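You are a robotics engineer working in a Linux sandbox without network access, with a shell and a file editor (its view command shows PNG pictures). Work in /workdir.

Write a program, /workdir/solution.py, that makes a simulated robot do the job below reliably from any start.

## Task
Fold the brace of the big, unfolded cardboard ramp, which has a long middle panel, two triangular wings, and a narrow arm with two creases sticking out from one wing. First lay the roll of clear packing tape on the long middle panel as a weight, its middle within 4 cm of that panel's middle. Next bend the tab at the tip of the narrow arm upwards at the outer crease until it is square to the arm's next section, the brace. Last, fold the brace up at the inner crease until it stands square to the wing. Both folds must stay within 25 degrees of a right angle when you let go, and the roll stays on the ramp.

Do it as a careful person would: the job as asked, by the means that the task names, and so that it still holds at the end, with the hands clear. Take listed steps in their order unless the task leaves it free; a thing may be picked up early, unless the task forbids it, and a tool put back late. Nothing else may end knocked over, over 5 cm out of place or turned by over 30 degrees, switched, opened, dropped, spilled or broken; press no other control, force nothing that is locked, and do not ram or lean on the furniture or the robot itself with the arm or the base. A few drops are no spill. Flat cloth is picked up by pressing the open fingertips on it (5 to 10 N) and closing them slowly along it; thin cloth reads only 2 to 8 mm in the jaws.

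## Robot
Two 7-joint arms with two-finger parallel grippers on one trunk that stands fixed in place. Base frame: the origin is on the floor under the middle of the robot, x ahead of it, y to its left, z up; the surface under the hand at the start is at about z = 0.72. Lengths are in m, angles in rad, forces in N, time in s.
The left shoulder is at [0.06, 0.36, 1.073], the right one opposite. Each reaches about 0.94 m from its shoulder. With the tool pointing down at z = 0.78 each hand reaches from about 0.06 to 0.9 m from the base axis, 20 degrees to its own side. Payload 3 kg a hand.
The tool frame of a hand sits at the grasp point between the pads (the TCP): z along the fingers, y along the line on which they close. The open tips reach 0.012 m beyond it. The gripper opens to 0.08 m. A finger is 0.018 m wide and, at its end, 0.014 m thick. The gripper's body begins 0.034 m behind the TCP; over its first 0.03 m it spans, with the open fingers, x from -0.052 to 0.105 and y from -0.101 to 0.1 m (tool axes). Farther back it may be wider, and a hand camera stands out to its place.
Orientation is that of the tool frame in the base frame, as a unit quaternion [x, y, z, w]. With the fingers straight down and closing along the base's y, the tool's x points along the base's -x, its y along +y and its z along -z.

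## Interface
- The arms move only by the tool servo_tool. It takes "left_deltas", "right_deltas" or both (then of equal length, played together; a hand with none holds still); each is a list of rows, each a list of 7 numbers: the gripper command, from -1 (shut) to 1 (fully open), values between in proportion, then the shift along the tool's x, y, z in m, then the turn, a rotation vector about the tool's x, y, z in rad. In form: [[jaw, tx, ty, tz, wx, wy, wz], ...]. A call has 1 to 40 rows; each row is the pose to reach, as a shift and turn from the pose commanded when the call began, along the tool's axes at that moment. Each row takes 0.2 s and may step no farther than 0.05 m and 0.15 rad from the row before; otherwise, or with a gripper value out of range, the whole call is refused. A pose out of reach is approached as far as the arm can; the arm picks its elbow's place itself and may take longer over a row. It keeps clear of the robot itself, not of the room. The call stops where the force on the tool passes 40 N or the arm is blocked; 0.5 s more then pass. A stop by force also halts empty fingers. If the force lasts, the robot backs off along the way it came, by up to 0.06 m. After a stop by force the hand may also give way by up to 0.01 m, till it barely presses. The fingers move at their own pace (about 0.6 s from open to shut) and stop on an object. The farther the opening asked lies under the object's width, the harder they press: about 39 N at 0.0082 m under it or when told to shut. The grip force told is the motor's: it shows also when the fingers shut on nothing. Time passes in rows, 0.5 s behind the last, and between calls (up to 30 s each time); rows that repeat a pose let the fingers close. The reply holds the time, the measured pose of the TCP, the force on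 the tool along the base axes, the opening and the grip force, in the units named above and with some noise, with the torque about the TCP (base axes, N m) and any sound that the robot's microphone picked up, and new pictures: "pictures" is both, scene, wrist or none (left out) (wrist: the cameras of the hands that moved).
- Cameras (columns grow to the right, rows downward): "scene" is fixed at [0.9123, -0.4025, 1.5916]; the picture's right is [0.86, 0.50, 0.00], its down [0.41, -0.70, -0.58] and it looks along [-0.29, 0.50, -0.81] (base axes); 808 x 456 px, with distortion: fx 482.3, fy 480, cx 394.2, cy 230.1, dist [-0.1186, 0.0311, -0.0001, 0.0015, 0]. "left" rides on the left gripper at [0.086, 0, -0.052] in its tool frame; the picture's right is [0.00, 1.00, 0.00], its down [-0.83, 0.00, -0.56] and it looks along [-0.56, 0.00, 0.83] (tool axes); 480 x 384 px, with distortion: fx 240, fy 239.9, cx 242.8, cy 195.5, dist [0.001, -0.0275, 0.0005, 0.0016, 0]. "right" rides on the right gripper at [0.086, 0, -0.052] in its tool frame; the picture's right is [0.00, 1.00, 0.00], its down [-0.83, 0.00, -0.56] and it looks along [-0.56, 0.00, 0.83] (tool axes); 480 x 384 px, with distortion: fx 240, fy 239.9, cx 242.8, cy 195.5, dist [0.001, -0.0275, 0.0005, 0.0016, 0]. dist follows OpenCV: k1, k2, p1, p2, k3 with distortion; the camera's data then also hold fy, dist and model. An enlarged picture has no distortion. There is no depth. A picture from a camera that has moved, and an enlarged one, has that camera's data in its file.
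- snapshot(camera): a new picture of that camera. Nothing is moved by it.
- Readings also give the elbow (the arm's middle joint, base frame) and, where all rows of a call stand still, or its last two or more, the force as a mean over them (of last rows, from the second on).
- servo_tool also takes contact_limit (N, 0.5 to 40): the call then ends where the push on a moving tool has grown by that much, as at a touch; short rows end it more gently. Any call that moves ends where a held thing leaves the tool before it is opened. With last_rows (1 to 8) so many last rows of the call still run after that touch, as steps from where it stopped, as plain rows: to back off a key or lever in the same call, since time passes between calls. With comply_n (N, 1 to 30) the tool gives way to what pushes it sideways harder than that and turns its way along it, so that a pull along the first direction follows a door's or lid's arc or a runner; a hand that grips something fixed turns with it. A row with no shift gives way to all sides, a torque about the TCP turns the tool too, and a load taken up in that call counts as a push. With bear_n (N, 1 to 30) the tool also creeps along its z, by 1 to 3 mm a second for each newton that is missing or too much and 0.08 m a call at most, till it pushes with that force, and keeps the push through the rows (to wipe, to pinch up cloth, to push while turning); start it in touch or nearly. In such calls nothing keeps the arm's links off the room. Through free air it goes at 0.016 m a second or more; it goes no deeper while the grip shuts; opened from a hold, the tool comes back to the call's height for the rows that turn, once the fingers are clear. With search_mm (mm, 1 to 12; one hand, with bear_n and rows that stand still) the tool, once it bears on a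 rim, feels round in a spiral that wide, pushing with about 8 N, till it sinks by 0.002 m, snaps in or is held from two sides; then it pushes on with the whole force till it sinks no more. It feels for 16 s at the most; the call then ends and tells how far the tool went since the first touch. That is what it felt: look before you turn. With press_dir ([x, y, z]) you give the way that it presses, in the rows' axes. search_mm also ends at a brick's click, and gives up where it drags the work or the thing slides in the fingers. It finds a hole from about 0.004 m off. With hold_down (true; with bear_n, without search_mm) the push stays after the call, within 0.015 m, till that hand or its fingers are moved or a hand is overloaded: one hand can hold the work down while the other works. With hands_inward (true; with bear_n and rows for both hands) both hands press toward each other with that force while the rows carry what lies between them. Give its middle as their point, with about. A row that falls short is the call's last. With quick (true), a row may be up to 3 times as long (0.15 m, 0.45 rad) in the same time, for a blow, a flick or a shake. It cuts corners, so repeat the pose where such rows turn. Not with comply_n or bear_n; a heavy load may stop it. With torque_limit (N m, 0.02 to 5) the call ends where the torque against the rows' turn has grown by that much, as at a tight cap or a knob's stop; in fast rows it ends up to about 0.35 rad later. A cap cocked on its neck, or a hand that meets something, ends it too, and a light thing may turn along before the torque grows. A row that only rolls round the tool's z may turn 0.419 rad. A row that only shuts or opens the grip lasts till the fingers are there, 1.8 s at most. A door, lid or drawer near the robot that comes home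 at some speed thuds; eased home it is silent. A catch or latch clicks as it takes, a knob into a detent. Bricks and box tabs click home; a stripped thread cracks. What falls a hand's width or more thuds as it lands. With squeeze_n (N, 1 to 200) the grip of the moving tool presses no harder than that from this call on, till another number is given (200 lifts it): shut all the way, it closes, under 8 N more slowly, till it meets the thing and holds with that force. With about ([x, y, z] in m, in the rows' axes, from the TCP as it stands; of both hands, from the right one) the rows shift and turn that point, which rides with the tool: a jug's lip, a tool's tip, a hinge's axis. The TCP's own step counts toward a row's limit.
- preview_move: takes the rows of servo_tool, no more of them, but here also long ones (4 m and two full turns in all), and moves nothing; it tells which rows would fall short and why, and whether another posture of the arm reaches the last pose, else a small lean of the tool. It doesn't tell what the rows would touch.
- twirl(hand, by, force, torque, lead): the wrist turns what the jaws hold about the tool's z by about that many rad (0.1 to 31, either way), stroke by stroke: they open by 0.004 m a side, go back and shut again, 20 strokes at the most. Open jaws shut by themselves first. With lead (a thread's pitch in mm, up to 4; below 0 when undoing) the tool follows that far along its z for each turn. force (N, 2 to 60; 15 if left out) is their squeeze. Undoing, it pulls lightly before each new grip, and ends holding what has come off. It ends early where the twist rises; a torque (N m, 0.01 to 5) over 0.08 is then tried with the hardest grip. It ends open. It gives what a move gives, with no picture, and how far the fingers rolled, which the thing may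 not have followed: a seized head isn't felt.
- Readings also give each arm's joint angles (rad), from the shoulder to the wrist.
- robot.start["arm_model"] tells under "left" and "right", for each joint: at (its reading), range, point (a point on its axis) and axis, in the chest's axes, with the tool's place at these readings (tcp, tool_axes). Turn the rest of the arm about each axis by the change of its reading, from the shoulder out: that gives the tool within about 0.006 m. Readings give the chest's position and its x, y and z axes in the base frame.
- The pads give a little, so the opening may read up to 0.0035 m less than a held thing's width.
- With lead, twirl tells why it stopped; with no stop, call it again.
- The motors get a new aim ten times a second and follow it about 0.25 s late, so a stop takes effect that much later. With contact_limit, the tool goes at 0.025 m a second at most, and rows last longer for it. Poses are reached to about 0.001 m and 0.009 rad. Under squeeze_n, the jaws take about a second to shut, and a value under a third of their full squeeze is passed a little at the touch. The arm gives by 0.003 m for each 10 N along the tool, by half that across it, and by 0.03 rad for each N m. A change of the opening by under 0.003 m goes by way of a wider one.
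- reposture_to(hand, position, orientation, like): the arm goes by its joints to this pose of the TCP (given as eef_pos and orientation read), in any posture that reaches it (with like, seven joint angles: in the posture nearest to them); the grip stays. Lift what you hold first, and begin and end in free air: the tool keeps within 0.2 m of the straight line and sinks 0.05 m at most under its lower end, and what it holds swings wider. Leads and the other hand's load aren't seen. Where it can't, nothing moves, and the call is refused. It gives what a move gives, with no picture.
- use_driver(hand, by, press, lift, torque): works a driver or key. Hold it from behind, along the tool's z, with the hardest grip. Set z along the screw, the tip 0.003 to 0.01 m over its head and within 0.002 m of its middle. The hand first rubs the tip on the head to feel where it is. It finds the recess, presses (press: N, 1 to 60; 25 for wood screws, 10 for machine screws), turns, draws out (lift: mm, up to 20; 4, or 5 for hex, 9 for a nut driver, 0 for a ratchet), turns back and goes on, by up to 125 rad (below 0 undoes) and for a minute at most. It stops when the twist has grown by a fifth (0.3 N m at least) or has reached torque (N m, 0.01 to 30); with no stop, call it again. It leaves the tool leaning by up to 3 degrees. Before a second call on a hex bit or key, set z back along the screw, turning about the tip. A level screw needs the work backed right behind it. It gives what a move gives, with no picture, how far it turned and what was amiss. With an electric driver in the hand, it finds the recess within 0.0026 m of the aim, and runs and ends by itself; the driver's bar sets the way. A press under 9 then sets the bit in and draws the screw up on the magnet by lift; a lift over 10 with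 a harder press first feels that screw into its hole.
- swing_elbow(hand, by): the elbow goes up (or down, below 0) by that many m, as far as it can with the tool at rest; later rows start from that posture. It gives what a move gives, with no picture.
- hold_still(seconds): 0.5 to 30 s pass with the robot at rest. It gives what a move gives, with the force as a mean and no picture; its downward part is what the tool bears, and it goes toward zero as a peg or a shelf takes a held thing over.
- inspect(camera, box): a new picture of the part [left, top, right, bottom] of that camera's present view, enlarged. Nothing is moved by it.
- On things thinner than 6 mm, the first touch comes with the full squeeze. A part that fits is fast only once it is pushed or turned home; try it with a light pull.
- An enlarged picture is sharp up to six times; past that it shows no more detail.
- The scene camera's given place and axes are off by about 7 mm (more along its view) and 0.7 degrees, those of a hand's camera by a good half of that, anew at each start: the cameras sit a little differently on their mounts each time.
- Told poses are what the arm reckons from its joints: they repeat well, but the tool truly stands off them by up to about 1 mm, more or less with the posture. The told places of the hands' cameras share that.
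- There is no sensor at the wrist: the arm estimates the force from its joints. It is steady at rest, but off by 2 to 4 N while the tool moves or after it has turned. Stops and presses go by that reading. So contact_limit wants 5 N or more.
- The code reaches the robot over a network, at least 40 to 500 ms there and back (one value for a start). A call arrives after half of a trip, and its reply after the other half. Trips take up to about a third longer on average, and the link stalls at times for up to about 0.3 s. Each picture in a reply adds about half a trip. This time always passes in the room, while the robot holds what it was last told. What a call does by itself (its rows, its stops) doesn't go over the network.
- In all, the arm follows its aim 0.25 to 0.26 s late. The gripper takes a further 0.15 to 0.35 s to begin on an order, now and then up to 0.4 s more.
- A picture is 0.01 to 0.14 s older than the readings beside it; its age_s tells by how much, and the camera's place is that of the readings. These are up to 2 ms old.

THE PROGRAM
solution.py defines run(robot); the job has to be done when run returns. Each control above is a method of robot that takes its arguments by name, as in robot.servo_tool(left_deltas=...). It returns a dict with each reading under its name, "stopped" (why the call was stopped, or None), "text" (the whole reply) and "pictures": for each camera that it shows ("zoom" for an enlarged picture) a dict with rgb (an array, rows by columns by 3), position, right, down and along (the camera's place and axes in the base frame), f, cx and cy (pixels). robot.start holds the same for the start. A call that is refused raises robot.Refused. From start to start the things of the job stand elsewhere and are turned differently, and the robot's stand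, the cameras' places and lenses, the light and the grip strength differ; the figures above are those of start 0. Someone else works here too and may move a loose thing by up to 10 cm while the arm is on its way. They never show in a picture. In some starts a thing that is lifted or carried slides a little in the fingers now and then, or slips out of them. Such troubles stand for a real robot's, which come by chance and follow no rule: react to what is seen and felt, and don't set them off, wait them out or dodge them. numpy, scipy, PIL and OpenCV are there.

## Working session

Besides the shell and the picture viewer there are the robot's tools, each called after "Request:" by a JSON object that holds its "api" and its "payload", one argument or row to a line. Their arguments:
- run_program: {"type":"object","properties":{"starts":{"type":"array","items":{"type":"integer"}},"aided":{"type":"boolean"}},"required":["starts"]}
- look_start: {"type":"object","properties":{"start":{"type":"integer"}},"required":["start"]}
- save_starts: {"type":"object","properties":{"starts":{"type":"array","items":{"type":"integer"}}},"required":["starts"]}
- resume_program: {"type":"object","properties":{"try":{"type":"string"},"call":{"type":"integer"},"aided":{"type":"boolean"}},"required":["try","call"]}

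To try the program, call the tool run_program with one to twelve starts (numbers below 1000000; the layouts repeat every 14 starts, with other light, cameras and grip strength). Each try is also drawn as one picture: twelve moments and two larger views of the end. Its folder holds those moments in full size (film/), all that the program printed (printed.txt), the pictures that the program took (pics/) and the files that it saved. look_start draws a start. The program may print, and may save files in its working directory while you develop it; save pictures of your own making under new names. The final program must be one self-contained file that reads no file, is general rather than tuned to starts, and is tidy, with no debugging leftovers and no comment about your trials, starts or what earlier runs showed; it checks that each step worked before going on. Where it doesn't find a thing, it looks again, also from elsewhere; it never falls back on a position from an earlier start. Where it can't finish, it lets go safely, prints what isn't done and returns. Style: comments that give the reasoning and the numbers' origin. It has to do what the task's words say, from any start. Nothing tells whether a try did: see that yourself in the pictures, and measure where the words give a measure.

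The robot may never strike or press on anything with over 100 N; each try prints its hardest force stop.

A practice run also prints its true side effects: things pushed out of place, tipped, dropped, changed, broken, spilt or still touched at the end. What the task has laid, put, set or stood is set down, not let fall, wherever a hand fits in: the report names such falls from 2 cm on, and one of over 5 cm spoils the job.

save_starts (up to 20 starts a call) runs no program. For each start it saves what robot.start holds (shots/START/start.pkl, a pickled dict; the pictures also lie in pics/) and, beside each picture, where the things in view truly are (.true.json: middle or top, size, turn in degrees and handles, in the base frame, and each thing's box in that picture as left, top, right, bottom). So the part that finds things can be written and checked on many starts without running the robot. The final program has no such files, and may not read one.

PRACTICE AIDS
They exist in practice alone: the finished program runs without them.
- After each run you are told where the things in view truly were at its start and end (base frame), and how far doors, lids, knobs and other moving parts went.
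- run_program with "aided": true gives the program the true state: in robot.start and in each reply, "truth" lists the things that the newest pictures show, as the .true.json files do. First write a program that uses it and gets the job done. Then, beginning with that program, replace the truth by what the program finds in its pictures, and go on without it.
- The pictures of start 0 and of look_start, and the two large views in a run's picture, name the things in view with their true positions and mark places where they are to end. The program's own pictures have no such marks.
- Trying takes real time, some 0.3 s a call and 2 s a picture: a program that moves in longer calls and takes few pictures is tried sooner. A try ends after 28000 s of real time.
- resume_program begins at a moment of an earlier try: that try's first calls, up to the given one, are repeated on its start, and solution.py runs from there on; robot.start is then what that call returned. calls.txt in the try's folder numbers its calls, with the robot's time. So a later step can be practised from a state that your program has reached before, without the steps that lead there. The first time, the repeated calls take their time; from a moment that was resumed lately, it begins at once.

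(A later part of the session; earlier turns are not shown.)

Request:
{"api": "run_program", "payload": {
  "starts": [212,213,214,215,216,217,218,219,220,221,222,223]
}}

```text
start 212: the program ran to its end; ended at 191 s after 90 calls; force stops 0; side effects: none; picture: runs/015_start212/film.png
truly, at the start (base frame, m): packing tape roll middle [0.785, -0.129, 0.744], turned 174.0 degrees; cardboard ramp middle [0.705, 0.212, 0.736], turned -83.0 degrees; brace tab middle [0.583, -0.108, 0.8], turned to 24.0 degrees (shut 0.0, open 90.0); ramp brace middle [0.572, -0.022, 0.75], turned to 16.8 degrees (shut 0.0, open 90.0); plain ramp side middle [0.654, 0.289, 0.733], turned to -0.0 degrees (shut 0.0, open 90.0); cutting board middle [0.58, 0.151, 0.726], turned -88.0 degrees; tape machine cover middle [0.463, -0.405, 0.799], turned to -0.0 degrees (shut 0.0, open 105.0); braced ramp side middle [0.636, 0.111, 0.734], turned to 0.0 degrees (shut 0.0, open 90.0); steel ruler middle [0.556, 0.358, 0.721], turned -180.0 degrees; pencil middle [0.53, -0.265, 0.724], turned 7.0 degrees; tape machine lever middle [0.518, -0.495, 0.833], turned to -0.0 degrees (shut 0.0, open 65.0); tape machine middle [0.508, -0.405, 0.76], turned -90.0 degrees; golf ball middle [0.699, -0.342, 0.745], turned -90.0 degrees; cardboard strip middle [0.675, -0.285, 0.722], turned 3.0 degrees; golf ball middle [0.712, -0.388, 0.745], turned -90.0 degrees; tub lid middle [0.705, -0.365, 0.729], turned -90.0 degrees
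truly, at the end (base frame, m): packing tape roll middle [0.707, 0.209, 0.762], turned -154.0 degrees; cardboard ramp middle [0.706, 0.209, 0.736], turned -83.0 degrees; brace tab middle [0.562, 0.066, 0.84], turned to 89.8 degrees (shut 0.0, open 90.0); ramp brace middle [0.568, 0.016, 0.786], turned to 84.7 degrees (shut 0.0, open 90.0); tape machine lever middle [0.518, -0.495, 0.833], turned to -0.0 degrees (shut 0.0, open 65.0); tape machine cover middle [0.463, -0.405, 0.799], turned to -0.0 degrees (shut 0.0, open 105.0); glue gun switch middle [0.511, -0.628, 0.83], slid to 0.0 (shut 0.0, open 0.007); tape machine middle [0.508, -0.405, 0.76], turned -90.0 degrees; plain ramp side middle [0.656, 0.286, 0.733], turned to 0.0 degrees (shut 0.0, open 90.0); loose tape end middle [0.777, 0.197, 0.762], turned to -0.1 degrees (shut -12.0, open 100.0); hot glue gun middle [0.528, -0.6, 0.774], turned 60.0 degrees; glue stick in the gun middle [0.483, -0.677, 0.825], slid to 0.0 (shut 0.0, open 0.055); cutting board middle [0.58, 0.151, 0.726], turned -88.0 degrees; braced ramp side middle [0.637, 0.109, 0.734], turned to 0.0 degrees (shut 0.0, open 90.0); glue gun trigger middle [0.522, -0.61, 0.763], turned to -0.0 degrees (shut 0.0, open 20.0); steel ruler middle [0.556, 0.358, 0.721], turned -180.0 degrees
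truly, parts that move: brace tab turns from 0 (shut) to 90 (open) degrees: 24 at the start, 23.2 to 93.4 on the way, 89.8 at the end; ramp brace turns from 0 (shut) to 90 (open) degrees: 16.8 at the start, 14.8 to 84.7 on the way, 84.7 at the end; plain ramp side turns from 0 (shut) to 90 (open) degrees: -0 at the start, -0 to -0 on the way, 0 at the end; tape machine cover turns from 0 (shut) to 105 (open) degrees: -0 at the start, -0 to -0 on the way, -0 at the end; braced ramp side turns from 0 (shut) to 90 (open) degrees: 0 at the start, 0 to 0 on the way, 0 at the end; tape machine lever turns from 0 (shut) to 65 (open) degrees: -0 at the start, -0 to -0 on the way, -0 at the end; glue stick in the gun slides from 0 (shut) to 55 (open) mm: 0 at the start, 0 to 0 on the way, 0 at the end; glue gun trigger turns from 0 (shut) to 20 (open) degrees: -0 at the start, -0 to -0 on the way, -0 at the end
Roll 35.1 cm from the panel's middle, tab at 23, brace at 17 degrees.
Roll 9.8 cm from the panel's middle, tab at 23, brace at 17 degrees.
Roll 0.2 cm from the panel's middle, tab at 22, brace at 18 degrees.
Roll 0.6 cm from the panel's middle, tab at 92, brace at 17 degrees.
Roll 0.3 cm from the panel's middle, tab at 87, brace at 85 degrees.
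Done.

start 213: the program ran to its end; ended at 215 s after 104 calls; force stops 0; side effects: none; picture: runs/015_start213/film.png
truly, at the start (base frame, m): packing tape roll middle [0.81, -0.119, 0.744], turned -30.0 degrees; cardboard ramp middle [0.705, 0.212, 0.736], turned -83.0 degrees; brace tab middle [0.583, -0.108, 0.8], turned to 24.0 degrees (shut 0.0, open 90.0); ramp brace middle [0.572, -0.022, 0.75], turned to 16.8 degrees (shut 0.0, open 90.0); cutting board middle [0.58, 0.151, 0.726], turned -88.0 degrees; braced ramp side middle [0.636, 0.111, 0.734], turned to 0.0 degrees (shut 0.0, open 90.0); golf ball middle [0.699, -0.342, 0.745], turned -90.0 degrees; cardboard strip middle [0.675, -0.285, 0.722], turned 3.0 degrees; tape machine cover middle [0.463, -0.405, 0.799], turned to -0.0 degrees (shut 0.0, open 105.0); golf ball middle [0.712, -0.388, 0.745], turned -90.0 degrees; pencil middle [0.53, -0.265, 0.724], turned 7.0 degrees; tape machine lever middle [0.518, -0.495, 0.833], turned to -0.0 degrees (shut 0.0, open 65.0); tub lid middle [0.705, -0.365, 0.729], turned -90.0 degrees; tape machine middle [0.508, -0.405, 0.76], turned -90.0 degrees; plain ramp side middle [0.654, 0.289, 0.733], turned to -0.0 degrees (shut 0.0, open 90.0); part-used tape roll middle [0.461, -0.405, 0.764], turned -60.0 degrees
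truly, at the end (base frame, m): packing tape roll middle [0.708, 0.214, 0.762], turned -1.0 degrees; cardboard ramp middle [0.708, 0.213, 0.736], turned -84.0 degrees; brace tab middle [0.563, 0.071, 0.84], turned to 89.7 degrees (shut 0.0, open 90.0); ramp brace middle [0.568, 0.02, 0.786], turned to 84.3 degrees (shut 0.0, open 90.0); tape machine lever middle [0.518, -0.495, 0.833], turned to -0.0 degrees (shut 0.0, open 65.0); tape machine cover middle [0.463, -0.405, 0.799], turned to -0.0 degrees (shut 0.0, open 105.0); part-used tape roll middle [0.461, -0.405, 0.764], turned -60.0 degrees; loose tape end middle [0.651, 0.257, 0.762], turned to -0.6 degrees (shut -12.0, open 100.0); glue gun switch middle [0.511, -0.628, 0.83], slid to 0.0 (shut 0.0, open 0.007); tape machine middle [0.508, -0.405, 0.76], turned -90.0 degrees; plain ramp side middle [0.658, 0.291, 0.733], turned to 0.0 degrees (shut 0.0, open 90.0); hot glue gun middle [0.528, -0.6, 0.774], turned 60.0 degrees; glue stick in the gun middle [0.483, -0.677, 0.825], slid to 0.0 (shut 0.0, open 0.055); braced ramp side middle [0.638, 0.114, 0.734], turned to 0.0 degrees (shut 0.0, open 90.0); cutting board middle [0.58, 0.151, 0.726], turned -88.0 degrees; glue gun trigger middle [0.522, -0.61, 0.763], turned to -0.0 degrees (shut 0.0, open 20.0)
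truly, parts that move: brace tab turns from 0 (shut) to 90 (open) degrees: 24 at the start, 22.8 to 91.6 on the way, 89.7 at the end; ramp brace turns from 0 (shut) to 90 (open) degrees: 16.8 at the start, 15.8 to 84.3 on the way, 84.3 at the end; braced ramp side turns from 0 (shut) to 90 (open) degrees: 0 at the start, 0 to 0 on the way, 0 at the end; tape machine cover turns from 0 (shut) to 105 (open) degrees: -0 at the start, -0 to -0 on the way, -0 at the end; tape machine lever turns from 0 (shut) to 65 (open) degrees: -0 at the start, -0 to -0 on the way, -0 at the end; plain ramp side turns from 0 (shut) to 90 (open) degrees: -0 at the start, -0 to -0 on the way, 0 at the end; glue gun switch slides from 0 (shut) to 7 (open) mm: 0 at the start, 0 to 0 on the way, 0 at the end; glue stick in the gun slides from 0 (shut) to 55 (open) mm: 0 at the start, 0 to 0 on the way, 0 at the end
Roll 34.8 cm from the panel's middle, tab at 23, brace at 17 degrees.
The fingers did not get round the roll's wall; trying another place on it.
Roll 34.7 cm from the panel's middle, tab at 23, brace at 17 degrees.
Roll 9.9 cm from the panel's middle, tab at 23, brace at 17 degrees.
Roll 0.2 cm from the panel's middle, tab at 23, brace at 17 degrees.
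Roll 0.6 cm from the panel's middle, tab at 89, brace at 18 degrees.
Roll 0.2 cm from the panel's middle, tab at 87, brace at 84 degrees.
Done.

start 214: the program ran to its end; ended at 223 s after 106 calls; force stops 0; side effects: none; picture: runs/015_start214/film.png
truly, at the start (base frame, m): packing tape roll middle [0.862, -0.153, 0.744], turned -87.0 degrees; cardboard ramp middle [0.755, 0.162, 0.736], turned -83.0 degrees; brace tab middle [0.633, -0.158, 0.8], turned to 24.0 degrees (shut 0.0, open 90.0); ramp brace middle [0.622, -0.072, 0.75], turned to 16.8 degrees (shut 0.0, open 90.0); tape machine cover middle [0.513, -0.455, 0.799], turned to -0.0 degrees (shut 0.0, open 105.0); pencil middle [0.58, -0.315, 0.724], turned 7.0 degrees; part-used tape roll middle [0.511, -0.455, 0.764], turned -60.0 degrees; tape machine middle [0.558, -0.455, 0.76], turned -90.0 degrees; tape machine lever middle [0.568, -0.545, 0.833], turned to -0.0 degrees (shut 0.0, open 65.0); cardboard strip middle [0.725, -0.335, 0.722], turned 3.0 degrees; golf ball middle [0.749, -0.392, 0.745], turned -90.0 degrees; cutting board middle [0.63, 0.101, 0.726], turned -88.0 degrees; plain ramp side middle [0.704, 0.239, 0.733], turned to -0.0 degrees (shut 0.0, open 90.0); steel ruler middle [0.606, 0.308, 0.721], turned -180.0 degrees; braced ramp side middle [0.686, 0.061, 0.734], turned to 0.0 degrees (shut 0.0, open 90.0); tub lid middle [0.755, -0.415, 0.729], turned -90.0 degrees
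truly, at the end (base frame, m): packing tape roll middle [0.762, 0.163, 0.762], turned -58.0 degrees; cardboard ramp middle [0.76, 0.163, 0.736], turned -84.0 degrees; brace tab middle [0.614, 0.023, 0.841], turned to 88.6 degrees (shut 0.0, open 90.0); ramp brace middle [0.619, -0.028, 0.786], turned to 85.3 degrees (shut 0.0, open 90.0); tape machine cover middle [0.513, -0.455, 0.799], turned to -0.0 degrees (shut 0.0, open 105.0); tape machine lever middle [0.568, -0.545, 0.833], turned to -0.0 degrees (shut 0.0, open 65.0); part-used tape roll middle [0.511, -0.455, 0.764], turned -60.0 degrees; loose tape end middle [0.767, 0.233, 0.762], turned to -1.6 degrees (shut -12.0, open 100.0); tape machine middle [0.558, -0.455, 0.76], turned -90.0 degrees; plain ramp side middle [0.711, 0.241, 0.733], turned to 0.0 degrees (shut 0.0, open 90.0); braced ramp side middle [0.689, 0.063, 0.734], turned to -0.0 degrees (shut 0.0, open 90.0); cutting board middle [0.63, 0.101, 0.726], turned -88.0 degrees; glue gun switch middle [0.561, -0.678, 0.83], slid to 0.0 (shut 0.0, open 0.007); steel ruler middle [0.606, 0.308, 0.721], turned -180.0 degrees; pencil middle [0.58, -0.315, 0.724], turned 7.0 degrees; hot glue gun middle [0.578, -0.65, 0.774], turned 60.0 degrees
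truly, parts that move: brace tab turns from 0 (shut) to 90 (open) degrees: 24 at the start, 21.9 to 90.9 on the way, 88.6 at the end; ramp brace turns from 0 (shut) to 90 (open) degrees: 16.8 at the start, 16.3 to 85.3 on the way, 85.3 at the end; tape machine cover turns from 0 (shut) to 105 (open) degrees: -0 at the start, -0 to -0 on the way, -0 at the end; tape machine lever turns from 0 (shut) to 65 (open) degrees: -0 at the start, -0 to -0 on the way, -0 at the end; plain ramp side turns from 0 (shut) to 90 (open) degrees: -0 at the start, -0 to -0 on the way, 0 at the end; braced ramp side turns from 0 (shut) to 90 (open) degrees: 0 at the start, 0 to 0 on the way, -0 at the end; glue gun switch slides from 0 (shut) to 7 (open) mm: 0 at the start, 0 to 0 on the way, 0 at the end; glue stick in the gun slides from 0 (shut) to 55 (open) mm: 0 at the start, 0 to 0 on the way, 0 at the end
Roll 33.4 cm from the panel's middle, tab at 24, brace at 17 degrees.
Roll 10.0 cm from the panel's middle, tab at 24, brace at 17 degrees.
The roll slipped out of the fingers.
Roll 10.0 cm from the panel's middle, tab at 22, brace at 17 degrees.
Roll 0.1 cm from the panel's middle, tab at 22, brace at 17 degrees.
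Roll 0.6 cm from the panel's middle, tab at 89, brace at 18 degrees.
Roll 0.1 cm from the panel's middle, tab at 87, brace at 85 degrees.
Done.

start 215: the program ran to its end; ended at 151 s after 73 calls; force stops 0; side effects: none; picture: runs/015_start215/film.png
truly, at the start (base frame, m): packing tape roll middle [0.709, -0.148, 0.744], turned -16.0 degrees; cardboard ramp middle [0.655, 0.162, 0.736], turned -83.0 degrees; brace tab middle [0.533, -0.158, 0.8], turned to 24.0 degrees (shut 0.0, open 90.0); ramp brace middle [0.522, -0.072, 0.75], turned to 16.8 degrees (shut 0.0, open 90.0); braced ramp side middle [0.586, 0.061, 0.734], turned to 0.0 degrees (shut 0.0, open 90.0); cutting board middle [0.53, 0.101, 0.726], turned -88.0 degrees; plain ramp side middle [0.604, 0.239, 0.733], turned to -0.0 degrees (shut 0.0, open 90.0); tape machine lever middle [0.468, -0.545, 0.833], turned to -0.0 degrees (shut 0.0, open 65.0); golf ball middle [0.649, -0.392, 0.745], turned -90.0 degrees; tape machine cover middle [0.413, -0.455, 0.799], turned to -0.0 degrees (shut 0.0, open 105.0); golf ball middle [0.662, -0.438, 0.745], turned -90.0 degrees; cardboard strip middle [0.625, -0.335, 0.722], turned 3.0 degrees; tape machine middle [0.458, -0.455, 0.76], turned -90.0 degrees; tub lid middle [0.655, -0.415, 0.729], turned -90.0 degrees; loose tape end middle [0.664, -0.093, 0.744], turned to 0.0 degrees (shut -12.0, open 100.0); steel ruler middle [0.506, 0.308, 0.721], turned -180.0 degrees
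truly, at the end (base frame, m): packing tape roll middle [0.663, 0.163, 0.762], turned -2.0 degrees; cardboard ramp middle [0.659, 0.161, 0.736], turned -84.0 degrees; brace tab middle [0.513, 0.021, 0.84], turned to 88.8 degrees (shut 0.0, open 90.0); ramp brace middle [0.518, -0.03, 0.786], turned to 85.4 degrees (shut 0.0, open 90.0); tape machine lever middle [0.468, -0.545, 0.833], turned to -0.0 degrees (shut 0.0, open 65.0); tape machine cover middle [0.413, -0.455, 0.799], turned to -0.0 degrees (shut 0.0, open 105.0); part-used tape roll middle [0.411, -0.455, 0.764], turned -60.0 degrees; loose tape end middle [0.606, 0.206, 0.762], turned to 0.8 degrees (shut -12.0, open 100.0); tape machine middle [0.458, -0.455, 0.76], turned -90.0 degrees; plain ramp side middle [0.609, 0.239, 0.733], turned to 0.0 degrees (shut 0.0, open 90.0); glue gun switch middle [0.461, -0.678, 0.83], slid to 0.0 (shut 0.0, open 0.007); braced ramp side middle [0.588, 0.062, 0.734], turned to 0.0 degrees (shut 0.0, open 90.0); cutting board middle [0.53, 0.101, 0.726], turned -88.0 degrees; pencil middle [0.48, -0.315, 0.724], turned 7.0 degrees; hot glue gun middle [0.478, -0.65, 0.774], turned 60.0 degrees; steel ruler middle [0.506, 0.308, 0.721], turned -180.0 degrees
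truly, parts that move: brace tab turns from 0 (shut) to 90 (open) degrees: 24 at the start, 23.2 to 91.2 on the way, 88.8 at the end; ramp brace turns from 0 (shut) to 90 (open) degrees: 16.8 at the start, 16.2 to 85.4 on the way, 85.4 at the end; braced ramp side turns from 0 (shut) to 90 (open) degrees: 0 at the start, 0 to 0 on the way, 0 at the end; plain ramp side turns from 0 (shut) to 90 (open) degrees: -0 at the start, -0 to -0 on the way, 0 at the end; tape machine lever turns from 0 (shut) to 65 (open) degrees: -0 at the start, -0 to -0 on the way, -0 at the end; tape machine cover turns from 0 (shut) to 105 (open) degrees: -0 at the start, -0 to -0 on the way, -0 at the end; loose tape end turns from -12 (shut) to 100 (open) degrees: 0 at the start, 0 to 1 on the way, 0.8 at the end; glue gun switch slides from 0 (shut) to 7 (open) mm: 0 at the start, 0 to 0 on the way, 0 at the end
Roll 31.6 cm from the panel's middle, tab at 24, brace at 17 degrees.
Roll 0.4 cm from the panel's middle, tab at 22, brace at 18 degrees.
Roll 0.6 cm from the panel's middle, tab at 90, brace at 18 degrees.
Roll 0.4 cm from the panel's middle, tab at 87, brace at 85 degrees.
Done.

start 216: the program ran to its end; ended at 244 s after 118 calls; force stops 0; side effects: none; picture: runs/015_start216/film.png
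truly, at the start (base frame, m): packing tape roll middle [0.846, -0.117, 0.744], turned -47.0 degrees; cardboard ramp middle [0.705, 0.212, 0.736], turned -83.0 degrees; brace tab middle [0.583, -0.108, 0.8], turned to 24.0 degrees (shut 0.0, open 90.0); ramp brace middle [0.572, -0.022, 0.75], turned to 16.8 degrees (shut 0.0, open 90.0); tape machine cover middle [0.463, -0.405, 0.799], turned to -0.0 degrees (shut 0.0, open 105.0); plain ramp side middle [0.654, 0.289, 0.733], turned to -0.0 degrees (shut 0.0, open 90.0); pencil middle [0.53, -0.265, 0.724], turned 7.0 degrees; cutting board middle [0.58, 0.151, 0.726], turned -88.0 degrees; tape machine middle [0.508, -0.405, 0.76], turned -90.0 degrees; tape machine lever middle [0.518, -0.495, 0.833], turned to -0.0 degrees (shut 0.0, open 65.0); braced ramp side middle [0.636, 0.111, 0.734], turned to 0.0 degrees (shut 0.0, open 90.0); steel ruler middle [0.556, 0.358, 0.721], turned -180.0 degrees; cardboard strip middle [0.675, -0.285, 0.722], turned 3.0 degrees; golf ball middle [0.699, -0.342, 0.745], turned -90.0 degrees; golf ball middle [0.712, -0.388, 0.745], turned -90.0 degrees; tub lid middle [0.705, -0.365, 0.729], turned -90.0 degrees
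truly, at the end (base frame, m): packing tape roll middle [0.702, 0.217, 0.762], turned -17.0 degrees; cardboard ramp middle [0.703, 0.214, 0.736], turned -83.0 degrees; brace tab middle [0.56, 0.069, 0.84], turned to 89.8 degrees (shut 0.0, open 90.0); ramp brace middle [0.566, 0.019, 0.786], turned to 84.3 degrees (shut 0.0, open 90.0); tape machine lever middle [0.518, -0.495, 0.833], turned to -0.0 degrees (shut 0.0, open 65.0); tape machine cover middle [0.463, -0.405, 0.799], turned to -0.0 degrees (shut 0.0, open 105.0); loose tape end middle [0.657, 0.273, 0.762], turned to 3.3 degrees (shut -12.0, open 100.0); glue gun switch middle [0.511, -0.628, 0.83], slid to 0.0 (shut 0.0, open 0.007); tape machine middle [0.508, -0.405, 0.76], turned -90.0 degrees; plain ramp side middle [0.652, 0.291, 0.733], turned to 0.0 degrees (shut 0.0, open 90.0); hot glue gun middle [0.528, -0.6, 0.774], turned 60.0 degrees; glue stick in the gun middle [0.483, -0.677, 0.825], slid to 0.0 (shut 0.0, open 0.055); cutting board middle [0.58, 0.151, 0.726], turned -88.0 degrees; braced ramp side middle [0.635, 0.113, 0.734], turned to 0.0 degrees (shut 0.0, open 90.0); glue gun trigger middle [0.522, -0.61, 0.763], turned to -0.0 degrees (shut 0.0, open 20.0); steel ruler middle [0.556, 0.358, 0.721], turned -180.0 degrees
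truly, parts that move: brace tab turns from 0 (shut) to 90 (open) degrees: 24 at the start, 23.8 to 92.8 on the way, 89.8 at the end; ramp brace turns from 0 (shut) to 90 (open) degrees: 16.8 at the start, 14.6 to 84.3 on the way, 84.3 at the end; tape machine cover turns from 0 (shut) to 105 (open) degrees: -0 at the start, -0 to -0 on the way, -0 at the end; plain ramp side turns from 0 (shut) to 90 (open) degrees: -0 at the start, -0 to -0 on the way, 0 at the end; tape machine lever turns from 0 (shut) to 65 (open) degrees: -0 at the start, -0 to -0 on the way, -0 at the end; braced ramp side turns from 0 (shut) to 90 (open) degrees: 0 at the start, 0 to 0 on the way, 0 at the end; glue gun switch slides from 0 (shut) to 7 (open) mm: 0 at the start, 0 to 0 on the way, 0 at the end; glue stick in the gun slides from 0 (shut) to 55 (open) mm: 0 at the start, 0 to 0 on the way, 0 at the end
Roll 36.0 cm from the panel's middle, tab at 23, brace at 17 degrees.
The roll is not where it was; looking again.
Roll 32.1 cm from the panel's middle, tab at 24, brace at 17 degrees.
The fingers did not get round the roll's wall; trying another place on it.
Roll 31.9 cm from the panel's middle, tab at 23, brace at 17 degrees.
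Roll 13.4 cm from the panel's middle, tab at 23, brace at 17 degrees.
Roll 0.2 cm from the panel's middle, tab at 23, brace at 17 degrees.
Roll 0.4 cm from the panel's middle, tab at 91, brace at 16 degrees.
Roll 0.2 cm from the panel's middle, tab at 88, brace at 84 degrees.
Done.

start 217: the program ran to its end; ended at 212 s after 90 calls; force stops 0; side effects: none; picture: runs/015_start217/film.png
truly, at the start (base frame, m): packing tape roll middle [0.766, -0.173, 0.744], turned -55.0 degrees; cardboard ramp middle [0.705, 0.162, 0.736], turned -83.0 degrees; brace tab middle [0.583, -0.158, 0.8], turned to 24.0 degrees (shut 0.0, open 90.0); ramp brace middle [0.572, -0.072, 0.75], turned to 16.8 degrees (shut 0.0, open 90.0); tape machine lever middle [0.518, -0.545, 0.833], turned to -0.0 degrees (shut 0.0, open 65.0); tape machine cover middle [0.463, -0.455, 0.799], turned to -0.0 degrees (shut 0.0, open 105.0); tape machine middle [0.508, -0.455, 0.76], turned -90.0 degrees; golf ball middle [0.699, -0.392, 0.745], turned -90.0 degrees; part-used tape roll middle [0.461, -0.455, 0.764], turned -60.0 degrees; cutting board middle [0.58, 0.101, 0.726], turned -88.0 degrees; pencil middle [0.53, -0.315, 0.724], turned 7.0 degrees; golf ball middle [0.712, -0.438, 0.745], turned -90.0 degrees; braced ramp side middle [0.636, 0.061, 0.734], turned to 0.0 degrees (shut 0.0, open 90.0); cardboard strip middle [0.675, -0.335, 0.722], turned 3.0 degrees; tub lid middle [0.705, -0.415, 0.729], turned -90.0 degrees; plain ramp side middle [0.654, 0.239, 0.733], turned to -0.0 degrees (shut 0.0, open 90.0)
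truly, at the end (base frame, m): packing tape roll middle [0.708, 0.161, 0.762], turned -28.0 degrees; cardboard ramp middle [0.707, 0.161, 0.736], turned -84.0 degrees; brace tab middle [0.562, 0.019, 0.84], turned to 89.4 degrees (shut 0.0, open 90.0); ramp brace middle [0.568, -0.032, 0.786], turned to 84.6 degrees (shut 0.0, open 90.0); tape machine cover middle [0.463, -0.455, 0.799], turned to -0.0 degrees (shut 0.0, open 105.0); tape machine lever middle [0.518, -0.545, 0.833], turned to -0.0 degrees (shut 0.0, open 65.0); part-used tape roll middle [0.461, -0.455, 0.764], turned -60.0 degrees; loose tape end middle [0.682, 0.222, 0.762], turned to -11.9 degrees (shut -12.0, open 100.0); tape machine middle [0.508, -0.455, 0.76], turned -90.0 degrees; plain ramp side middle [0.657, 0.239, 0.733], turned to 0.0 degrees (shut 0.0, open 90.0); glue gun switch middle [0.511, -0.678, 0.83], slid to 0.0 (shut 0.0, open 0.007); cutting board middle [0.58, 0.101, 0.726], turned -88.0 degrees; braced ramp side middle [0.637, 0.061, 0.734], turned to 0.0 degrees (shut 0.0, open 90.0); steel ruler middle [0.556, 0.308, 0.721], turned -180.0 degrees; pencil middle [0.53, -0.315, 0.724], turned 7.0 degrees; hot glue gun middle [0.528, -0.65, 0.774], turned 60.0 degrees
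truly, parts that move: brace tab turns from 0 (shut) to 90 (open) degrees: 24 at the start, 23.3 to 91.8 on the way, 89.4 at the end; ramp brace turns from 0 (shut) to 90 (open) degrees: 16.8 at the start, 15.3 to 84.6 on the way, 84.6 at the end; tape machine lever turns from 0 (shut) to 65 (open) degrees: -0 at the start, -0 to -0 on the way, -0 at the end; tape machine cover turns from 0 (shut) to 105 (open) degrees: -0 at the start, -0 to -0 on the way, -0 at the end; braced ramp side turns from 0 (shut) to 90 (open) degrees: 0 at the start, 0 to 0 on the way, 0 at the end; plain ramp side turns from 0 (shut) to 90 (open) degrees: -0 at the start, -0 to -0 on the way, 0 at the end; glue gun switch slides from 0 (shut) to 7 (open) mm: 0 at the start, 0 to 0 on the way, 0 at the end; glue gun trigger turns from 0 (shut) to 20 (open) degrees: -0 at the start, -0 to -0 on the way, -0 at the end
Roll 34.1 cm from the panel's middle, tab at 24, brace at 17 degrees.
Roll 10.1 cm from the panel's middle, tab at 23, brace at 17 degrees.
Roll 0.2 cm from the panel's middle, tab at 23, brace at 18 degrees.
Roll 0.6 cm from the panel's middle, tab at 90, brace at 17 degrees.
Roll 0.2 cm from the panel's middle, tab at 87, brace at 85 degrees.
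Done.

start 218: the program ran to its end; ended at 54 s after 27 calls; force stops 0; side effects: none; picture: runs/015_start218/film.png
truly, at the start (base frame, m): packing tape roll middle [0.896, -0.202, 0.744], turned 6.0 degrees; cardboard ramp middle [0.755, 0.162, 0.736], turned -83.0 degrees; brace tab middle [0.633, -0.158, 0.8], turned to 24.0 degrees (shut 0.0, open 90.0); ramp brace middle [0.622, -0.072, 0.75], turned to 16.8 degrees (shut 0.0, open 90.0); plain ramp side middle [0.704, 0.239, 0.733], turned to -0.0 degrees (shut 0.0, open 90.0); tape machine cover middle [0.513, -0.455, 0.799], turned to -0.0 degrees (shut 0.0, open 105.0); steel ruler middle [0.606, 0.308, 0.721], turned -180.0 degrees; cutting board middle [0.63, 0.101, 0.726], turned -88.0 degrees; tape machine lever middle [0.568, -0.545, 0.833], turned to -0.0 degrees (shut 0.0, open 65.0); braced ramp side middle [0.686, 0.061, 0.734], turned to 0.0 degrees (shut 0.0, open 90.0); part-used tape roll middle [0.511, -0.455, 0.764], turned -60.0 degrees; tape machine middle [0.558, -0.455, 0.76], turned -90.0 degrees; pencil middle [0.58, -0.315, 0.724], turned 7.0 degrees; golf ball middle [0.749, -0.392, 0.745], turned -90.0 degrees; cardboard strip middle [0.725, -0.335, 0.722], turned 3.0 degrees; golf ball middle [0.762, -0.438, 0.745], turned -90.0 degrees
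truly, at the end (base frame, m): packing tape roll middle [0.956, -0.165, 0.744], turned 7.0 degrees; cardboard ramp middle [0.755, 0.162, 0.736], turned -83.0 degrees; brace tab middle [0.633, -0.158, 0.8], turned to 24.0 degrees (shut 0.0, open 90.0); ramp brace middle [0.622, -0.072, 0.75], turned to 16.8 degrees (shut 0.0, open 90.0); loose tape end middle [0.893, -0.131, 0.744], turned to -0.4 degrees (shut -12.0, open 100.0); cardboard strip middle [0.725, -0.335, 0.722], turned 3.0 degrees; golf ball middle [0.749, -0.392, 0.745], turned -90.0 degrees; tapered cardboard offcut middle [0.959, -0.286, 0.722], turned -10.0 degrees; small trial ramp middle [0.946, -0.437, 0.774], turned -90.0 degrees; golf ball middle [0.762, -0.438, 0.745], turned -90.0 degrees; steel ruler middle [0.606, 0.308, 0.721], turned -180.0 degrees; tub lid middle [0.755, -0.415, 0.729], turned -90.0 degrees; pencil middle [0.58, -0.315, 0.724], turned 7.0 degrees; braced ramp side middle [0.686, 0.061, 0.734], turned to 0.0 degrees (shut 0.0, open 90.0); plain ramp side middle [0.704, 0.239, 0.733], turned to -0.0 degrees (shut 0.0, open 90.0); tape machine middle [0.558, -0.455, 0.76], turned -90.0 degrees
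truly, parts that move: brace tab turns from 0 (shut) to 90 (open) degrees: 24 at the start, 24 to 24 on the way, 24 at the end; ramp brace turns from 0 (shut) to 90 (open) degrees: 16.8 at the start, 16.8 to 16.8 on the way, 16.8 at the end; plain ramp side turns from 0 (shut) to 90 (open) degrees: -0 at the start, -0 to -0 on the way, -0 at the end; tape machine cover turns from 0 (shut) to 105 (open) degrees: -0 at the start, -0 to -0 on the way, -0 at the end; tape machine lever turns from 0 (shut) to 65 (open) degrees: -0 at the start, -0 to -0 on the way, -0 at the end; braced ramp side turns from 0 (shut) to 90 (open) degrees: 0 at the start, 0 to 0 on the way, 0 at the end; glue gun switch slides from 0 (shut) to 7 (open) mm: 0 at the start, 0 to 0 on the way, 0 at the end; glue stick in the gun slides from 0 (shut) to 55 (open) mm: 0 at the start, 0 to 0 on the way, 0 at the end
Roll 39.1 cm from the panel's middle, tab at 25, brace at 17 degrees.
The roll is not where it was; looking again.
Roll 38.4 cm from the panel's middle, tab at 25, brace at 17 degrees.
Not done: the roll on the middle panel, the tab's fold, the brace's fold; no hand can take the roll where it lies.

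start 219: the program ran to its end; ended at 277 s after 130 calls; force stops 0; side effects: none; picture: runs/015_start219/film.png
truly, at the start (base frame, m): packing tape roll middle [0.719, -0.185, 0.744], turned 78.0 degrees; cardboard ramp middle [0.655, 0.212, 0.736], turned -83.0 degrees; brace tab middle [0.533, -0.108, 0.8], turned to 24.0 degrees (shut 0.0, open 90.0); ramp brace middle [0.522, -0.022, 0.75], turned to 16.8 degrees (shut 0.0, open 90.0); cutting board middle [0.53, 0.151, 0.726], turned -88.0 degrees; tape machine cover middle [0.413, -0.405, 0.799], turned to -0.0 degrees (shut 0.0, open 105.0); plain ramp side middle [0.604, 0.289, 0.733], turned to -0.0 degrees (shut 0.0, open 90.0); braced ramp side middle [0.586, 0.111, 0.734], turned to 0.0 degrees (shut 0.0, open 90.0); pencil middle [0.48, -0.265, 0.724], turned 7.0 degrees; loose tape end middle [0.666, -0.233, 0.744], turned to 0.0 degrees (shut -12.0, open 100.0); tape machine lever middle [0.468, -0.495, 0.833], turned to -0.0 degrees (shut 0.0, open 65.0); tape machine middle [0.458, -0.405, 0.76], turned -90.0 degrees; steel ruler middle [0.506, 0.358, 0.721], turned -180.0 degrees; cardboard strip middle [0.625, -0.285, 0.722], turned 3.0 degrees; golf ball middle [0.649, -0.342, 0.745], turned -90.0 degrees; golf ball middle [0.662, -0.388, 0.745], turned -90.0 degrees
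truly, at the end (base frame, m): packing tape roll middle [0.655, 0.212, 0.762], turned 114.0 degrees; cardboard ramp middle [0.655, 0.211, 0.736], turned -83.0 degrees; brace tab middle [0.511, 0.07, 0.841], turned to 88.3 degrees (shut 0.0, open 90.0); ramp brace middle [0.516, 0.019, 0.786], turned to 85.6 degrees (shut 0.0, open 90.0); tape machine lever middle [0.468, -0.495, 0.833], turned to -0.0 degrees (shut 0.0, open 65.0); tape machine cover middle [0.413, -0.405, 0.799], turned to -0.0 degrees (shut 0.0, open 105.0); glue gun switch middle [0.461, -0.628, 0.83], slid to 0.0 (shut 0.0, open 0.007); tape machine middle [0.458, -0.405, 0.76], turned -90.0 degrees; loose tape end middle [0.642, 0.141, 0.762], turned to 2.3 degrees (shut -12.0, open 100.0); plain ramp side middle [0.605, 0.289, 0.733], turned to 0.0 degrees (shut 0.0, open 90.0); hot glue gun middle [0.478, -0.6, 0.774], turned 60.0 degrees; glue stick in the gun middle [0.433, -0.677, 0.825], slid to 0.0 (shut 0.0, open 0.055); glue gun trigger middle [0.472, -0.61, 0.763], turned to -0.0 degrees (shut 0.0, open 20.0); cutting board middle [0.53, 0.151, 0.726], turned -88.0 degrees; braced ramp side middle [0.585, 0.111, 0.734], turned to 0.0 degrees (shut 0.0, open 90.0); steel ruler middle [0.506, 0.358, 0.721], turned -180.0 degrees
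truly, parts that move: brace tab turns from 0 (shut) to 90 (open) degrees: 24 at the start, 23.6 to 90.7 on the way, 88.3 at the end; ramp brace turns from 0 (shut) to 90 (open) degrees: 16.8 at the start, 15.5 to 85.6 on the way, 85.6 at the end; tape machine cover turns from 0 (shut) to 105 (open) degrees: -0 at the start, -0 to -0 on the way, -0 at the end; plain ramp side turns from 0 (shut) to 90 (open) degrees: -0 at the start, -0 to -0 on the way, 0 at the end; braced ramp side turns from 0 (shut) to 90 (open) degrees: 0 at the start, 0 to 0 on the way, 0 at the end; loose tape end turns from -12 (shut) to 100 (open) degrees: 0 at the start, 0 to 2.3 on the way, 2.3 at the end; tape machine lever turns from 0 (shut) to 65 (open) degrees: -0 at the start, -0 to -0 on the way, -0 at the end; glue stick in the gun slides from 0 (shut) to 55 (open) mm: 0 at the start, 0 to 0 on the way, 0 at the end
Roll 40.1 cm from the panel's middle, tab at 24, brace at 17 degrees.
Roll 9.8 cm from the panel's middle, tab at 24, brace at 17 degrees.
The fingers did not get round the roll's wall; trying another place on it.
Roll 10.5 cm from the panel's middle, tab at 23, brace at 17 degrees.
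The roll is not where it was; looking again.
Roll 10.0 cm from the panel's middle, tab at 23, brace at 17 degrees.
Roll 1.4 cm from the panel's middle, tab at 23, brace at 17 degrees.
Roll 16.2 cm from the panel's middle, tab at 89, brace at 17 degrees.
The roll is not where it was; looking again.
Roll 1.5 cm from the panel's middle, tab at 90, brace at 17 degrees.
Roll 0.2 cm from the panel's middle, tab at 87, brace at 85 degrees.
Done.

start 220: the program ran to its end; ended at 220 s after 96 calls; force stops 0; side effects: none; picture: runs/015_start220/film.png
truly, at the start (base frame, m): packing tape roll middle [0.75, -0.154, 0.744], turned 103.0 degrees; cardboard ramp middle [0.655, 0.162, 0.736], turned -83.0 degrees; brace tab middle [0.533, -0.158, 0.8], turned to 24.0 degrees (shut 0.0, open 90.0); ramp brace middle [0.522, -0.072, 0.75], turned to 16.8 degrees (shut 0.0, open 90.0); tape machine lever middle [0.468, -0.545, 0.833], turned to -0.0 degrees (shut 0.0, open 65.0); tape machine cover middle [0.413, -0.455, 0.799], turned to -0.0 degrees (shut 0.0, open 105.0); golf ball middle [0.649, -0.392, 0.745], turned -90.0 degrees; golf ball middle [0.662, -0.438, 0.745], turned -90.0 degrees; tape machine middle [0.458, -0.455, 0.76], turned -90.0 degrees; cardboard strip middle [0.625, -0.335, 0.722], turned 3.0 degrees; part-used tape roll middle [0.411, -0.455, 0.764], turned -60.0 degrees; pencil middle [0.48, -0.315, 0.724], turned 7.0 degrees; tub lid middle [0.655, -0.415, 0.729], turned -90.0 degrees; plain ramp side middle [0.604, 0.239, 0.733], turned to -0.0 degrees (shut 0.0, open 90.0); braced ramp side middle [0.586, 0.061, 0.734], turned to 0.0 degrees (shut 0.0, open 90.0); loose tape end middle [0.723, -0.22, 0.744],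 turned to 0.0 degrees (shut -12.0, open 100.0)
truly, at the end (base frame, m): packing tape roll middle [0.657, 0.162, 0.762], turned 131.0 degrees; cardboard ramp middle [0.653, 0.161, 0.736], turned -83.0 degrees; brace tab middle [0.511, 0.019, 0.841], turned to 87.6 degrees (shut 0.0, open 90.0); ramp brace middle [0.517, -0.033, 0.786], turned to 86.1 degrees (shut 0.0, open 90.0); tape machine lever middle [0.468, -0.545, 0.833], turned to -0.0 degrees (shut 0.0, open 65.0); tape machine cover middle [0.413, -0.455, 0.799], turned to -0.0 degrees (shut 0.0, open 105.0); part-used tape roll middle [0.411, -0.455, 0.764], turned -60.0 degrees; tape machine middle [0.458, -0.455, 0.76], turned -90.0 degrees; loose tape end middle [0.663, 0.091, 0.762], turned to 0.2 degrees (shut -12.0, open 100.0); plain ramp side middle [0.602, 0.238, 0.733], turned to 0.0 degrees (shut 0.0, open 90.0); glue gun switch middle [0.461, -0.678, 0.83], slid to 0.0 (shut 0.0, open 0.007); cutting board middle [0.53, 0.101, 0.726], turned -88.0 degrees; braced ramp side middle [0.585, 0.06, 0.734], turned to 0.0 degrees (shut 0.0, open 90.0); pencil middle [0.48, -0.315, 0.724], turned 7.0 degrees; hot glue gun middle [0.478, -0.65, 0.774], turned 60.0 degrees; steel ruler middle [0.506, 0.308, 0.721], turned -180.0 degrees
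truly, parts that move: brace tab turns from 0 (shut) to 90 (open) degrees: 24 at the start, 23.3 to 90.7 on the way, 87.6 at the end; ramp brace turns from 0 (shut) to 90 (open) degrees: 16.8 at the start, 16.5 to 86.1 on the way, 86.1 at the end; tape machine lever turns from 0 (shut) to 65 (open) degrees: -0 at the start, -0 to -0 on the way, -0 at the end; tape machine cover turns from 0 (shut) to 105 (open) degrees: -0 at the start, -0 to -0 on the way, -0 at the end; plain ramp side turns from 0 (shut) to 90 (open) degrees: -0 at the start, -0 to -0 on the way, 0 at the end; braced ramp side turns from 0 (shut) to 90 (open) degrees: 0 at the start, 0 to 0.2 on the way, 0 at the end; loose tape end turns from -12 (shut) to 100 (open) degrees: 0 at the start, 0 to 0.2 on the way, 0.2 at the end; glue gun switch slides from 0 (shut) to 7 (open) mm: 0 at the start, 0 to 0 on the way, 0 at the end
Roll 33.1 cm from the panel's middle, tab at 23, brace at 17 degrees.
Roll 1.5 cm from the panel's middle, tab at 23, brace at 17 degrees.
Roll 2.0 cm from the panel's middle, tab at 90, brace at 18 degrees.
The roll is not where it was; looking again.
Roll 0.7 cm from the panel's middle, tab at 90, brace at 18 degrees.
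Roll 7.7 cm from the panel's middle, tab at 86, brace at 86 degrees.
The roll is not where it was; looking again.
Roll 0.8 cm from the panel's middle, tab at 86, brace at 86 degrees.
Done.

start 221: the program ran to its end; ended at 193 s after 90 calls; force stops 0; side effects: none; picture: runs/015_start221/film.png
truly, at the start (base frame, m): packing tape roll middle [0.823, -0.133, 0.744], turned 2.0 degrees; cardboard ramp middle [0.705, 0.212, 0.736], turned -83.0 degrees; brace tab middle [0.583, -0.108, 0.8], turned to 24.0 degrees (shut 0.0, open 90.0); ramp brace middle [0.572, -0.022, 0.75], turned to 16.8 degrees (shut 0.0, open 90.0); cutting board middle [0.58, 0.151, 0.726], turned -88.0 degrees; tape machine cover middle [0.463, -0.405, 0.799], turned to -0.0 degrees (shut 0.0, open 105.0); braced ramp side middle [0.636, 0.111, 0.734], turned to 0.0 degrees (shut 0.0, open 90.0); pencil middle [0.53, -0.265, 0.724], turned 7.0 degrees; plain ramp side middle [0.654, 0.289, 0.733], turned to -0.0 degrees (shut 0.0, open 90.0); tape machine lever middle [0.518, -0.495, 0.833], turned to -0.0 degrees (shut 0.0, open 65.0); steel ruler middle [0.556, 0.358, 0.721], turned -180.0 degrees; tape machine middle [0.508, -0.405, 0.76], turned -90.0 degrees; cardboard strip middle [0.675, -0.285, 0.722], turned 3.0 degrees; golf ball middle [0.699, -0.342, 0.745], turned -90.0 degrees; golf ball middle [0.712, -0.388, 0.745], turned -90.0 degrees; tub lid middle [0.705, -0.365, 0.729], turned -90.0 degrees
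truly, at the end (base frame, m): packing tape roll middle [0.703, 0.207, 0.762], turned 35.0 degrees; cardboard ramp middle [0.702, 0.209, 0.736], turned -83.0 degrees; brace tab middle [0.559, 0.065, 0.84], turned to 89.4 degrees (shut 0.0, open 90.0); ramp brace middle [0.565, 0.015, 0.786], turned to 84.8 degrees (shut 0.0, open 90.0); tape machine lever middle [0.518, -0.495, 0.833], turned to -0.0 degrees (shut 0.0, open 65.0); tape machine cover middle [0.463, -0.405, 0.799], turned to -0.0 degrees (shut 0.0, open 105.0); loose tape end middle [0.632, 0.208, 0.762], turned to -0.2 degrees (shut -12.0, open 100.0); glue gun switch middle [0.511, -0.628, 0.83], slid to 0.0 (shut 0.0, open 0.007); tape machine middle [0.508, -0.405, 0.76], turned -90.0 degrees; plain ramp side middle [0.651, 0.286, 0.733], turned to 0.0 degrees (shut 0.0, open 90.0); hot glue gun middle [0.528, -0.6, 0.774], turned 60.0 degrees; glue stick in the gun middle [0.483, -0.677, 0.825], slid to 0.0 (shut 0.0, open 0.055); cutting board middle [0.58, 0.151, 0.726], turned -88.0 degrees; braced ramp side middle [0.634, 0.108, 0.734], turned to 0.0 degrees (shut 0.0, open 90.0); glue gun trigger middle [0.522, -0.61, 0.763], turned to -0.0 degrees (shut 0.0, open 20.0); steel ruler middle [0.556, 0.358, 0.721], turned -180.0 degrees
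truly, parts that move: brace tab turns from 0 (shut) to 90 (open) degrees: 24 at the start, 22.6 to 91.6 on the way, 89.4 at the end; ramp brace turns from 0 (shut) to 90 (open) degrees: 16.8 at the start, 15.8 to 84.8 on the way, 84.8 at the end; tape machine cover turns from 0 (shut) to 105 (open) degrees: -0 at the start, -0 to -0 on the way, -0 at the end; braced ramp side turns from 0 (shut) to 90 (open) degrees: 0 at the start, 0 to 0 on the way, 0 at the end; plain ramp side turns from 0 (shut) to 90 (open) degrees: -0 at the start, -0 to -0 on the way, 0 at the end; tape machine lever turns from 0 (shut) to 65 (open) degrees: -0 at the start, -0 to -0 on the way, -0 at the end; glue stick in the gun slides from 0 (shut) to 55 (open) mm: 0 at the start, 0 to 0 on the way, 0 at the end; glue gun trigger turns from 0 (shut) to 20 (open) degrees: -0 at the start, -0 to -0 on the way, -0 at the end
Roll 36.6 cm from the panel's middle, tab at 23, brace at 17 degrees.
Roll 9.9 cm from the panel's middle, tab at 23, brace at 18 degrees.
Roll 0.6 cm from the panel's middle, tab at 23, brace at 17 degrees.
Roll 0.4 cm from the panel's middle, tab at 90, brace at 18 degrees.
Roll 0.6 cm from the panel's middle, tab at 87, brace at 85 degrees.
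Done.

start 222: the program ran to its end; ended at 225 s after 104 calls; force stops 0; side effects: none; picture: runs/015_start222/film.png
truly, at the start (base frame, m): packing tape roll middle [0.845, -0.174, 0.744], turned 76.0 degrees; cardboard ramp middle [0.755, 0.212, 0.736], turned -83.0 degrees; brace tab middle [0.633, -0.108, 0.8], turned to 24.0 degrees (shut 0.0, open 90.0); ramp brace middle [0.622, -0.022, 0.75], turned to 16.8 degrees (shut 0.0, open 90.0); tape machine cover middle [0.513, -0.405, 0.799], turned to -0.0 degrees (shut 0.0, open 105.0); tape machine lever middle [0.568, -0.495, 0.833], turned to -0.0 degrees (shut 0.0, open 65.0); tape machine middle [0.558, -0.405, 0.76], turned -90.0 degrees; pencil middle [0.58, -0.265, 0.724], turned 7.0 degrees; golf ball middle [0.749, -0.342, 0.745], turned -90.0 degrees; cardboard strip middle [0.725, -0.285, 0.722], turned 3.0 degrees; golf ball middle [0.762, -0.388, 0.745], turned -90.0 degrees; tub lid middle [0.755, -0.365, 0.729], turned -90.0 degrees; cutting board middle [0.63, 0.152, 0.726], turned -87.0 degrees; loose tape end middle [0.791, -0.22, 0.744], turned to 0.0 degrees (shut -12.0, open 100.0); steel ruler middle [0.606, 0.358, 0.721], turned -179.0 degrees; braced ramp side middle [0.686, 0.112, 0.734], turned to 0.0 degrees (shut 0.0, open 90.0)
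truly, at the end (base frame, m): packing tape roll middle [0.758, 0.213, 0.762], turned 112.0 degrees; cardboard ramp middle [0.755, 0.213, 0.736], turned -83.0 degrees; brace tab middle [0.612, 0.07, 0.84], turned to 88.9 degrees (shut 0.0, open 90.0); ramp brace middle [0.617, 0.019, 0.786], turned to 85.0 degrees (shut 0.0, open 90.0); tape machine lever middle [0.568, -0.495, 0.833], turned to -0.0 degrees (shut 0.0, open 65.0); tape machine cover middle [0.513, -0.405, 0.799], turned to -0.0 degrees (shut 0.0, open 105.0); loose tape end middle [0.739, 0.146, 0.762], turned to -5.2 degrees (shut -12.0, open 100.0); glue gun switch middle [0.562, -0.628, 0.83], slid to 0.0 (shut 0.0, open 0.007); tape machine middle [0.558, -0.405, 0.76], turned -90.0 degrees; plain ramp side middle [0.705, 0.29, 0.733], turned to 0.0 degrees (shut 0.0, open 90.0); cutting board middle [0.63, 0.151, 0.726], turned -88.0 degrees; braced ramp side middle [0.686, 0.112, 0.734], turned to 0.0 degrees (shut 0.0, open 90.0); glue stick in the gun middle [0.533, -0.677, 0.825], slid to 0.0 (shut 0.0, open 0.055); hot glue gun middle [0.578, -0.6, 0.774], turned 60.0 degrees; glue gun trigger middle [0.572, -0.61, 0.763], turned to -0.0 degrees (shut 0.0, open 20.0); steel ruler middle [0.606, 0.358, 0.721], turned -179.0 degrees
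truly, parts that move: brace tab turns from 0 (shut) to 90 (open) degrees: 24 at the start, 23 to 90.7 on the way, 88.9 at the end; ramp brace turns from 0 (shut) to 90 (open) degrees: 16.8 at the start, 16 to 85 on the way, 85 at the end; tape machine cover turns from 0 (shut) to 105 (open) degrees: -0 at the start, -0 to -0 on the way, -0 at the end; tape machine lever turns from 0 (shut) to 65 (open) degrees: -0 at the start, -0 to -0 on the way, -0 at the end; loose tape end turns from -12 (shut) to 100 (open) degrees: 0 at the start, -5.2 to 0 on the way, -5.2 at the end; braced ramp side turns from 0 (shut) to 90 (open) degrees: 0 at the start, 0 to 0 on the way, 0 at the end; glue stick in the gun slides from 0 (shut) to 55 (open) mm: 0 at the start, 0 to 0 on the way, 0 at the end; glue gun trigger turns from 0 (shut) to 20 (open) degrees: -0 at the start, -0 to -0 on the way, -0 at the end
Roll 39.7 cm from the panel's middle, tab at 24, brace at 17 degrees.
Roll 9.5 cm from the panel's middle, tab at 24, brace at 17 degrees.
The fingers did not get round the roll's wall; trying another place on it.
Roll 9.9 cm from the panel's middle, tab at 23, brace at 17 degrees.
Roll 0.1 cm from the panel's middle, tab at 23, brace at 17 degrees.
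Roll 0.8 cm from the panel's middle, tab at 89, brace at 18 degrees.
Roll 0.1 cm from the panel's middle, tab at 87, brace at 85 degrees.
Done.

start 223: the program ran to its end; ended at 178 s after 83 calls; force stops 0; side effects: none; picture: runs/015_start223/film.png
truly, at the start (base frame, m): packing tape roll middle [0.726, -0.234, 0.744], turned 114.0 degrees; cardboard ramp middle [0.655, 0.162, 0.736], turned -83.0 degrees; brace tab middle [0.533, -0.158, 0.8], turned to 24.0 degrees (shut 0.0, open 90.0); ramp brace middle [0.522, -0.072, 0.75], turned to 16.8 degrees (shut 0.0, open 90.0); tape machine cover middle [0.413, -0.455, 0.799], turned to -0.0 degrees (shut 0.0, open 105.0); tape machine lever middle [0.468, -0.545, 0.833], turned to -0.0 degrees (shut 0.0, open 65.0); plain ramp side middle [0.604, 0.239, 0.733], turned to -0.0 degrees (shut 0.0, open 90.0); braced ramp side middle [0.586, 0.062, 0.734], turned to 0.0 degrees (shut 0.0, open 90.0); part-used tape roll middle [0.411, -0.455, 0.764], turned -60.0 degrees; tape machine middle [0.458, -0.455, 0.76], turned -90.0 degrees; cutting board middle [0.53, 0.102, 0.726], turned -87.0 degrees; pencil middle [0.48, -0.315, 0.724], turned 7.0 degrees; golf ball middle [0.649, -0.392, 0.745], turned -90.0 degrees; cardboard strip middle [0.625, -0.335, 0.722], turned 3.0 degrees; steel ruler middle [0.506, 0.308, 0.721], turned -179.0 degrees; golf ball middle [0.662, -0.438, 0.745], turned -90.0 degrees
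truly, at the end (base frame, m): packing tape roll middle [0.654, 0.16, 0.762], turned 140.0 degrees; cardboard ramp middle [0.651, 0.16, 0.736], turned -83.0 degrees; brace tab middle [0.508, 0.018, 0.84], turned to 88.7 degrees (shut 0.0, open 90.0); ramp brace middle [0.514, -0.033, 0.786], turned to 85.2 degrees (shut 0.0, open 90.0); tape machine lever middle [0.468, -0.545, 0.833], turned to -0.0 degrees (shut 0.0, open 65.0); tape machine cover middle [0.413, -0.455, 0.799], turned to -0.0 degrees (shut 0.0, open 105.0); part-used tape roll middle [0.411, -0.455, 0.764], turned -60.0 degrees; tape machine middle [0.458, -0.455, 0.76], turned -90.0 degrees; loose tape end middle [0.672, 0.091, 0.762], turned to -0.1 degrees (shut -12.0, open 100.0); plain ramp side middle [0.601, 0.238, 0.733], turned to 0.0 degrees (shut 0.0, open 90.0); glue gun switch middle [0.462, -0.678, 0.83], slid to 0.0 (shut 0.0, open 0.007); cutting board middle [0.529, 0.102, 0.726], turned -87.0 degrees; braced ramp side middle [0.583, 0.06, 0.734], turned to 0.0 degrees (shut 0.0, open 90.0); pencil middle [0.48, -0.315, 0.724], turned 7.0 degrees; hot glue gun middle [0.478, -0.65, 0.774], turned 60.0 degrees; steel ruler middle [0.506, 0.308, 0.721], turned -179.0 degrees
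truly, parts that move: brace tab turns from 0 (shut) to 90 (open) degrees: 24 at the start, 23.5 to 92.1 on the way, 88.7 at the end; ramp brace turns from 0 (shut) to 90 (open) degrees: 16.8 at the start, 15.3 to 85.2 on the way, 85.2 at the end; tape machine cover turns from 0 (shut) to 105 (open) degrees: -0 at the start, -0 to -0 on the way, -0 at the end; tape machine lever turns from 0 (shut) to 65 (open) degrees: -0 at the start, -0 to -0 on the way, -0 at the end; plain ramp side turns from 0 (shut) to 90 (open) degrees: -0 at the start, -0 to -0 on the way, 0 at the end; braced ramp side turns from 0 (shut) to 90 (open) degrees: 0 at the start, 0 to 0 on the way, 0 at the end; glue gun switch slides from 0 (shut) to 7 (open) mm: 0 at the start, 0 to 0 on the way, 0 at the end; glue gun trigger turns from 0 (shut) to 20 (open) degrees: -0 at the start, -0 to -0 on the way, -0 at the end
Roll 40.3 cm from the panel's middle, tab at 24, brace at 17 degrees.
The roll is not where it was; looking again.
Roll 37.9 cm from the panel's middle, tab at 23, brace at 17 degrees.
Roll 0.5 cm from the panel's middle, tab at 23, brace at 17 degrees.
Roll 0.6 cm from the panel's middle, tab at 90, brace at 17 degrees.
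Roll 0.4 cm from the panel's middle, tab at 86, brace at 85 degrees.
Done.
```

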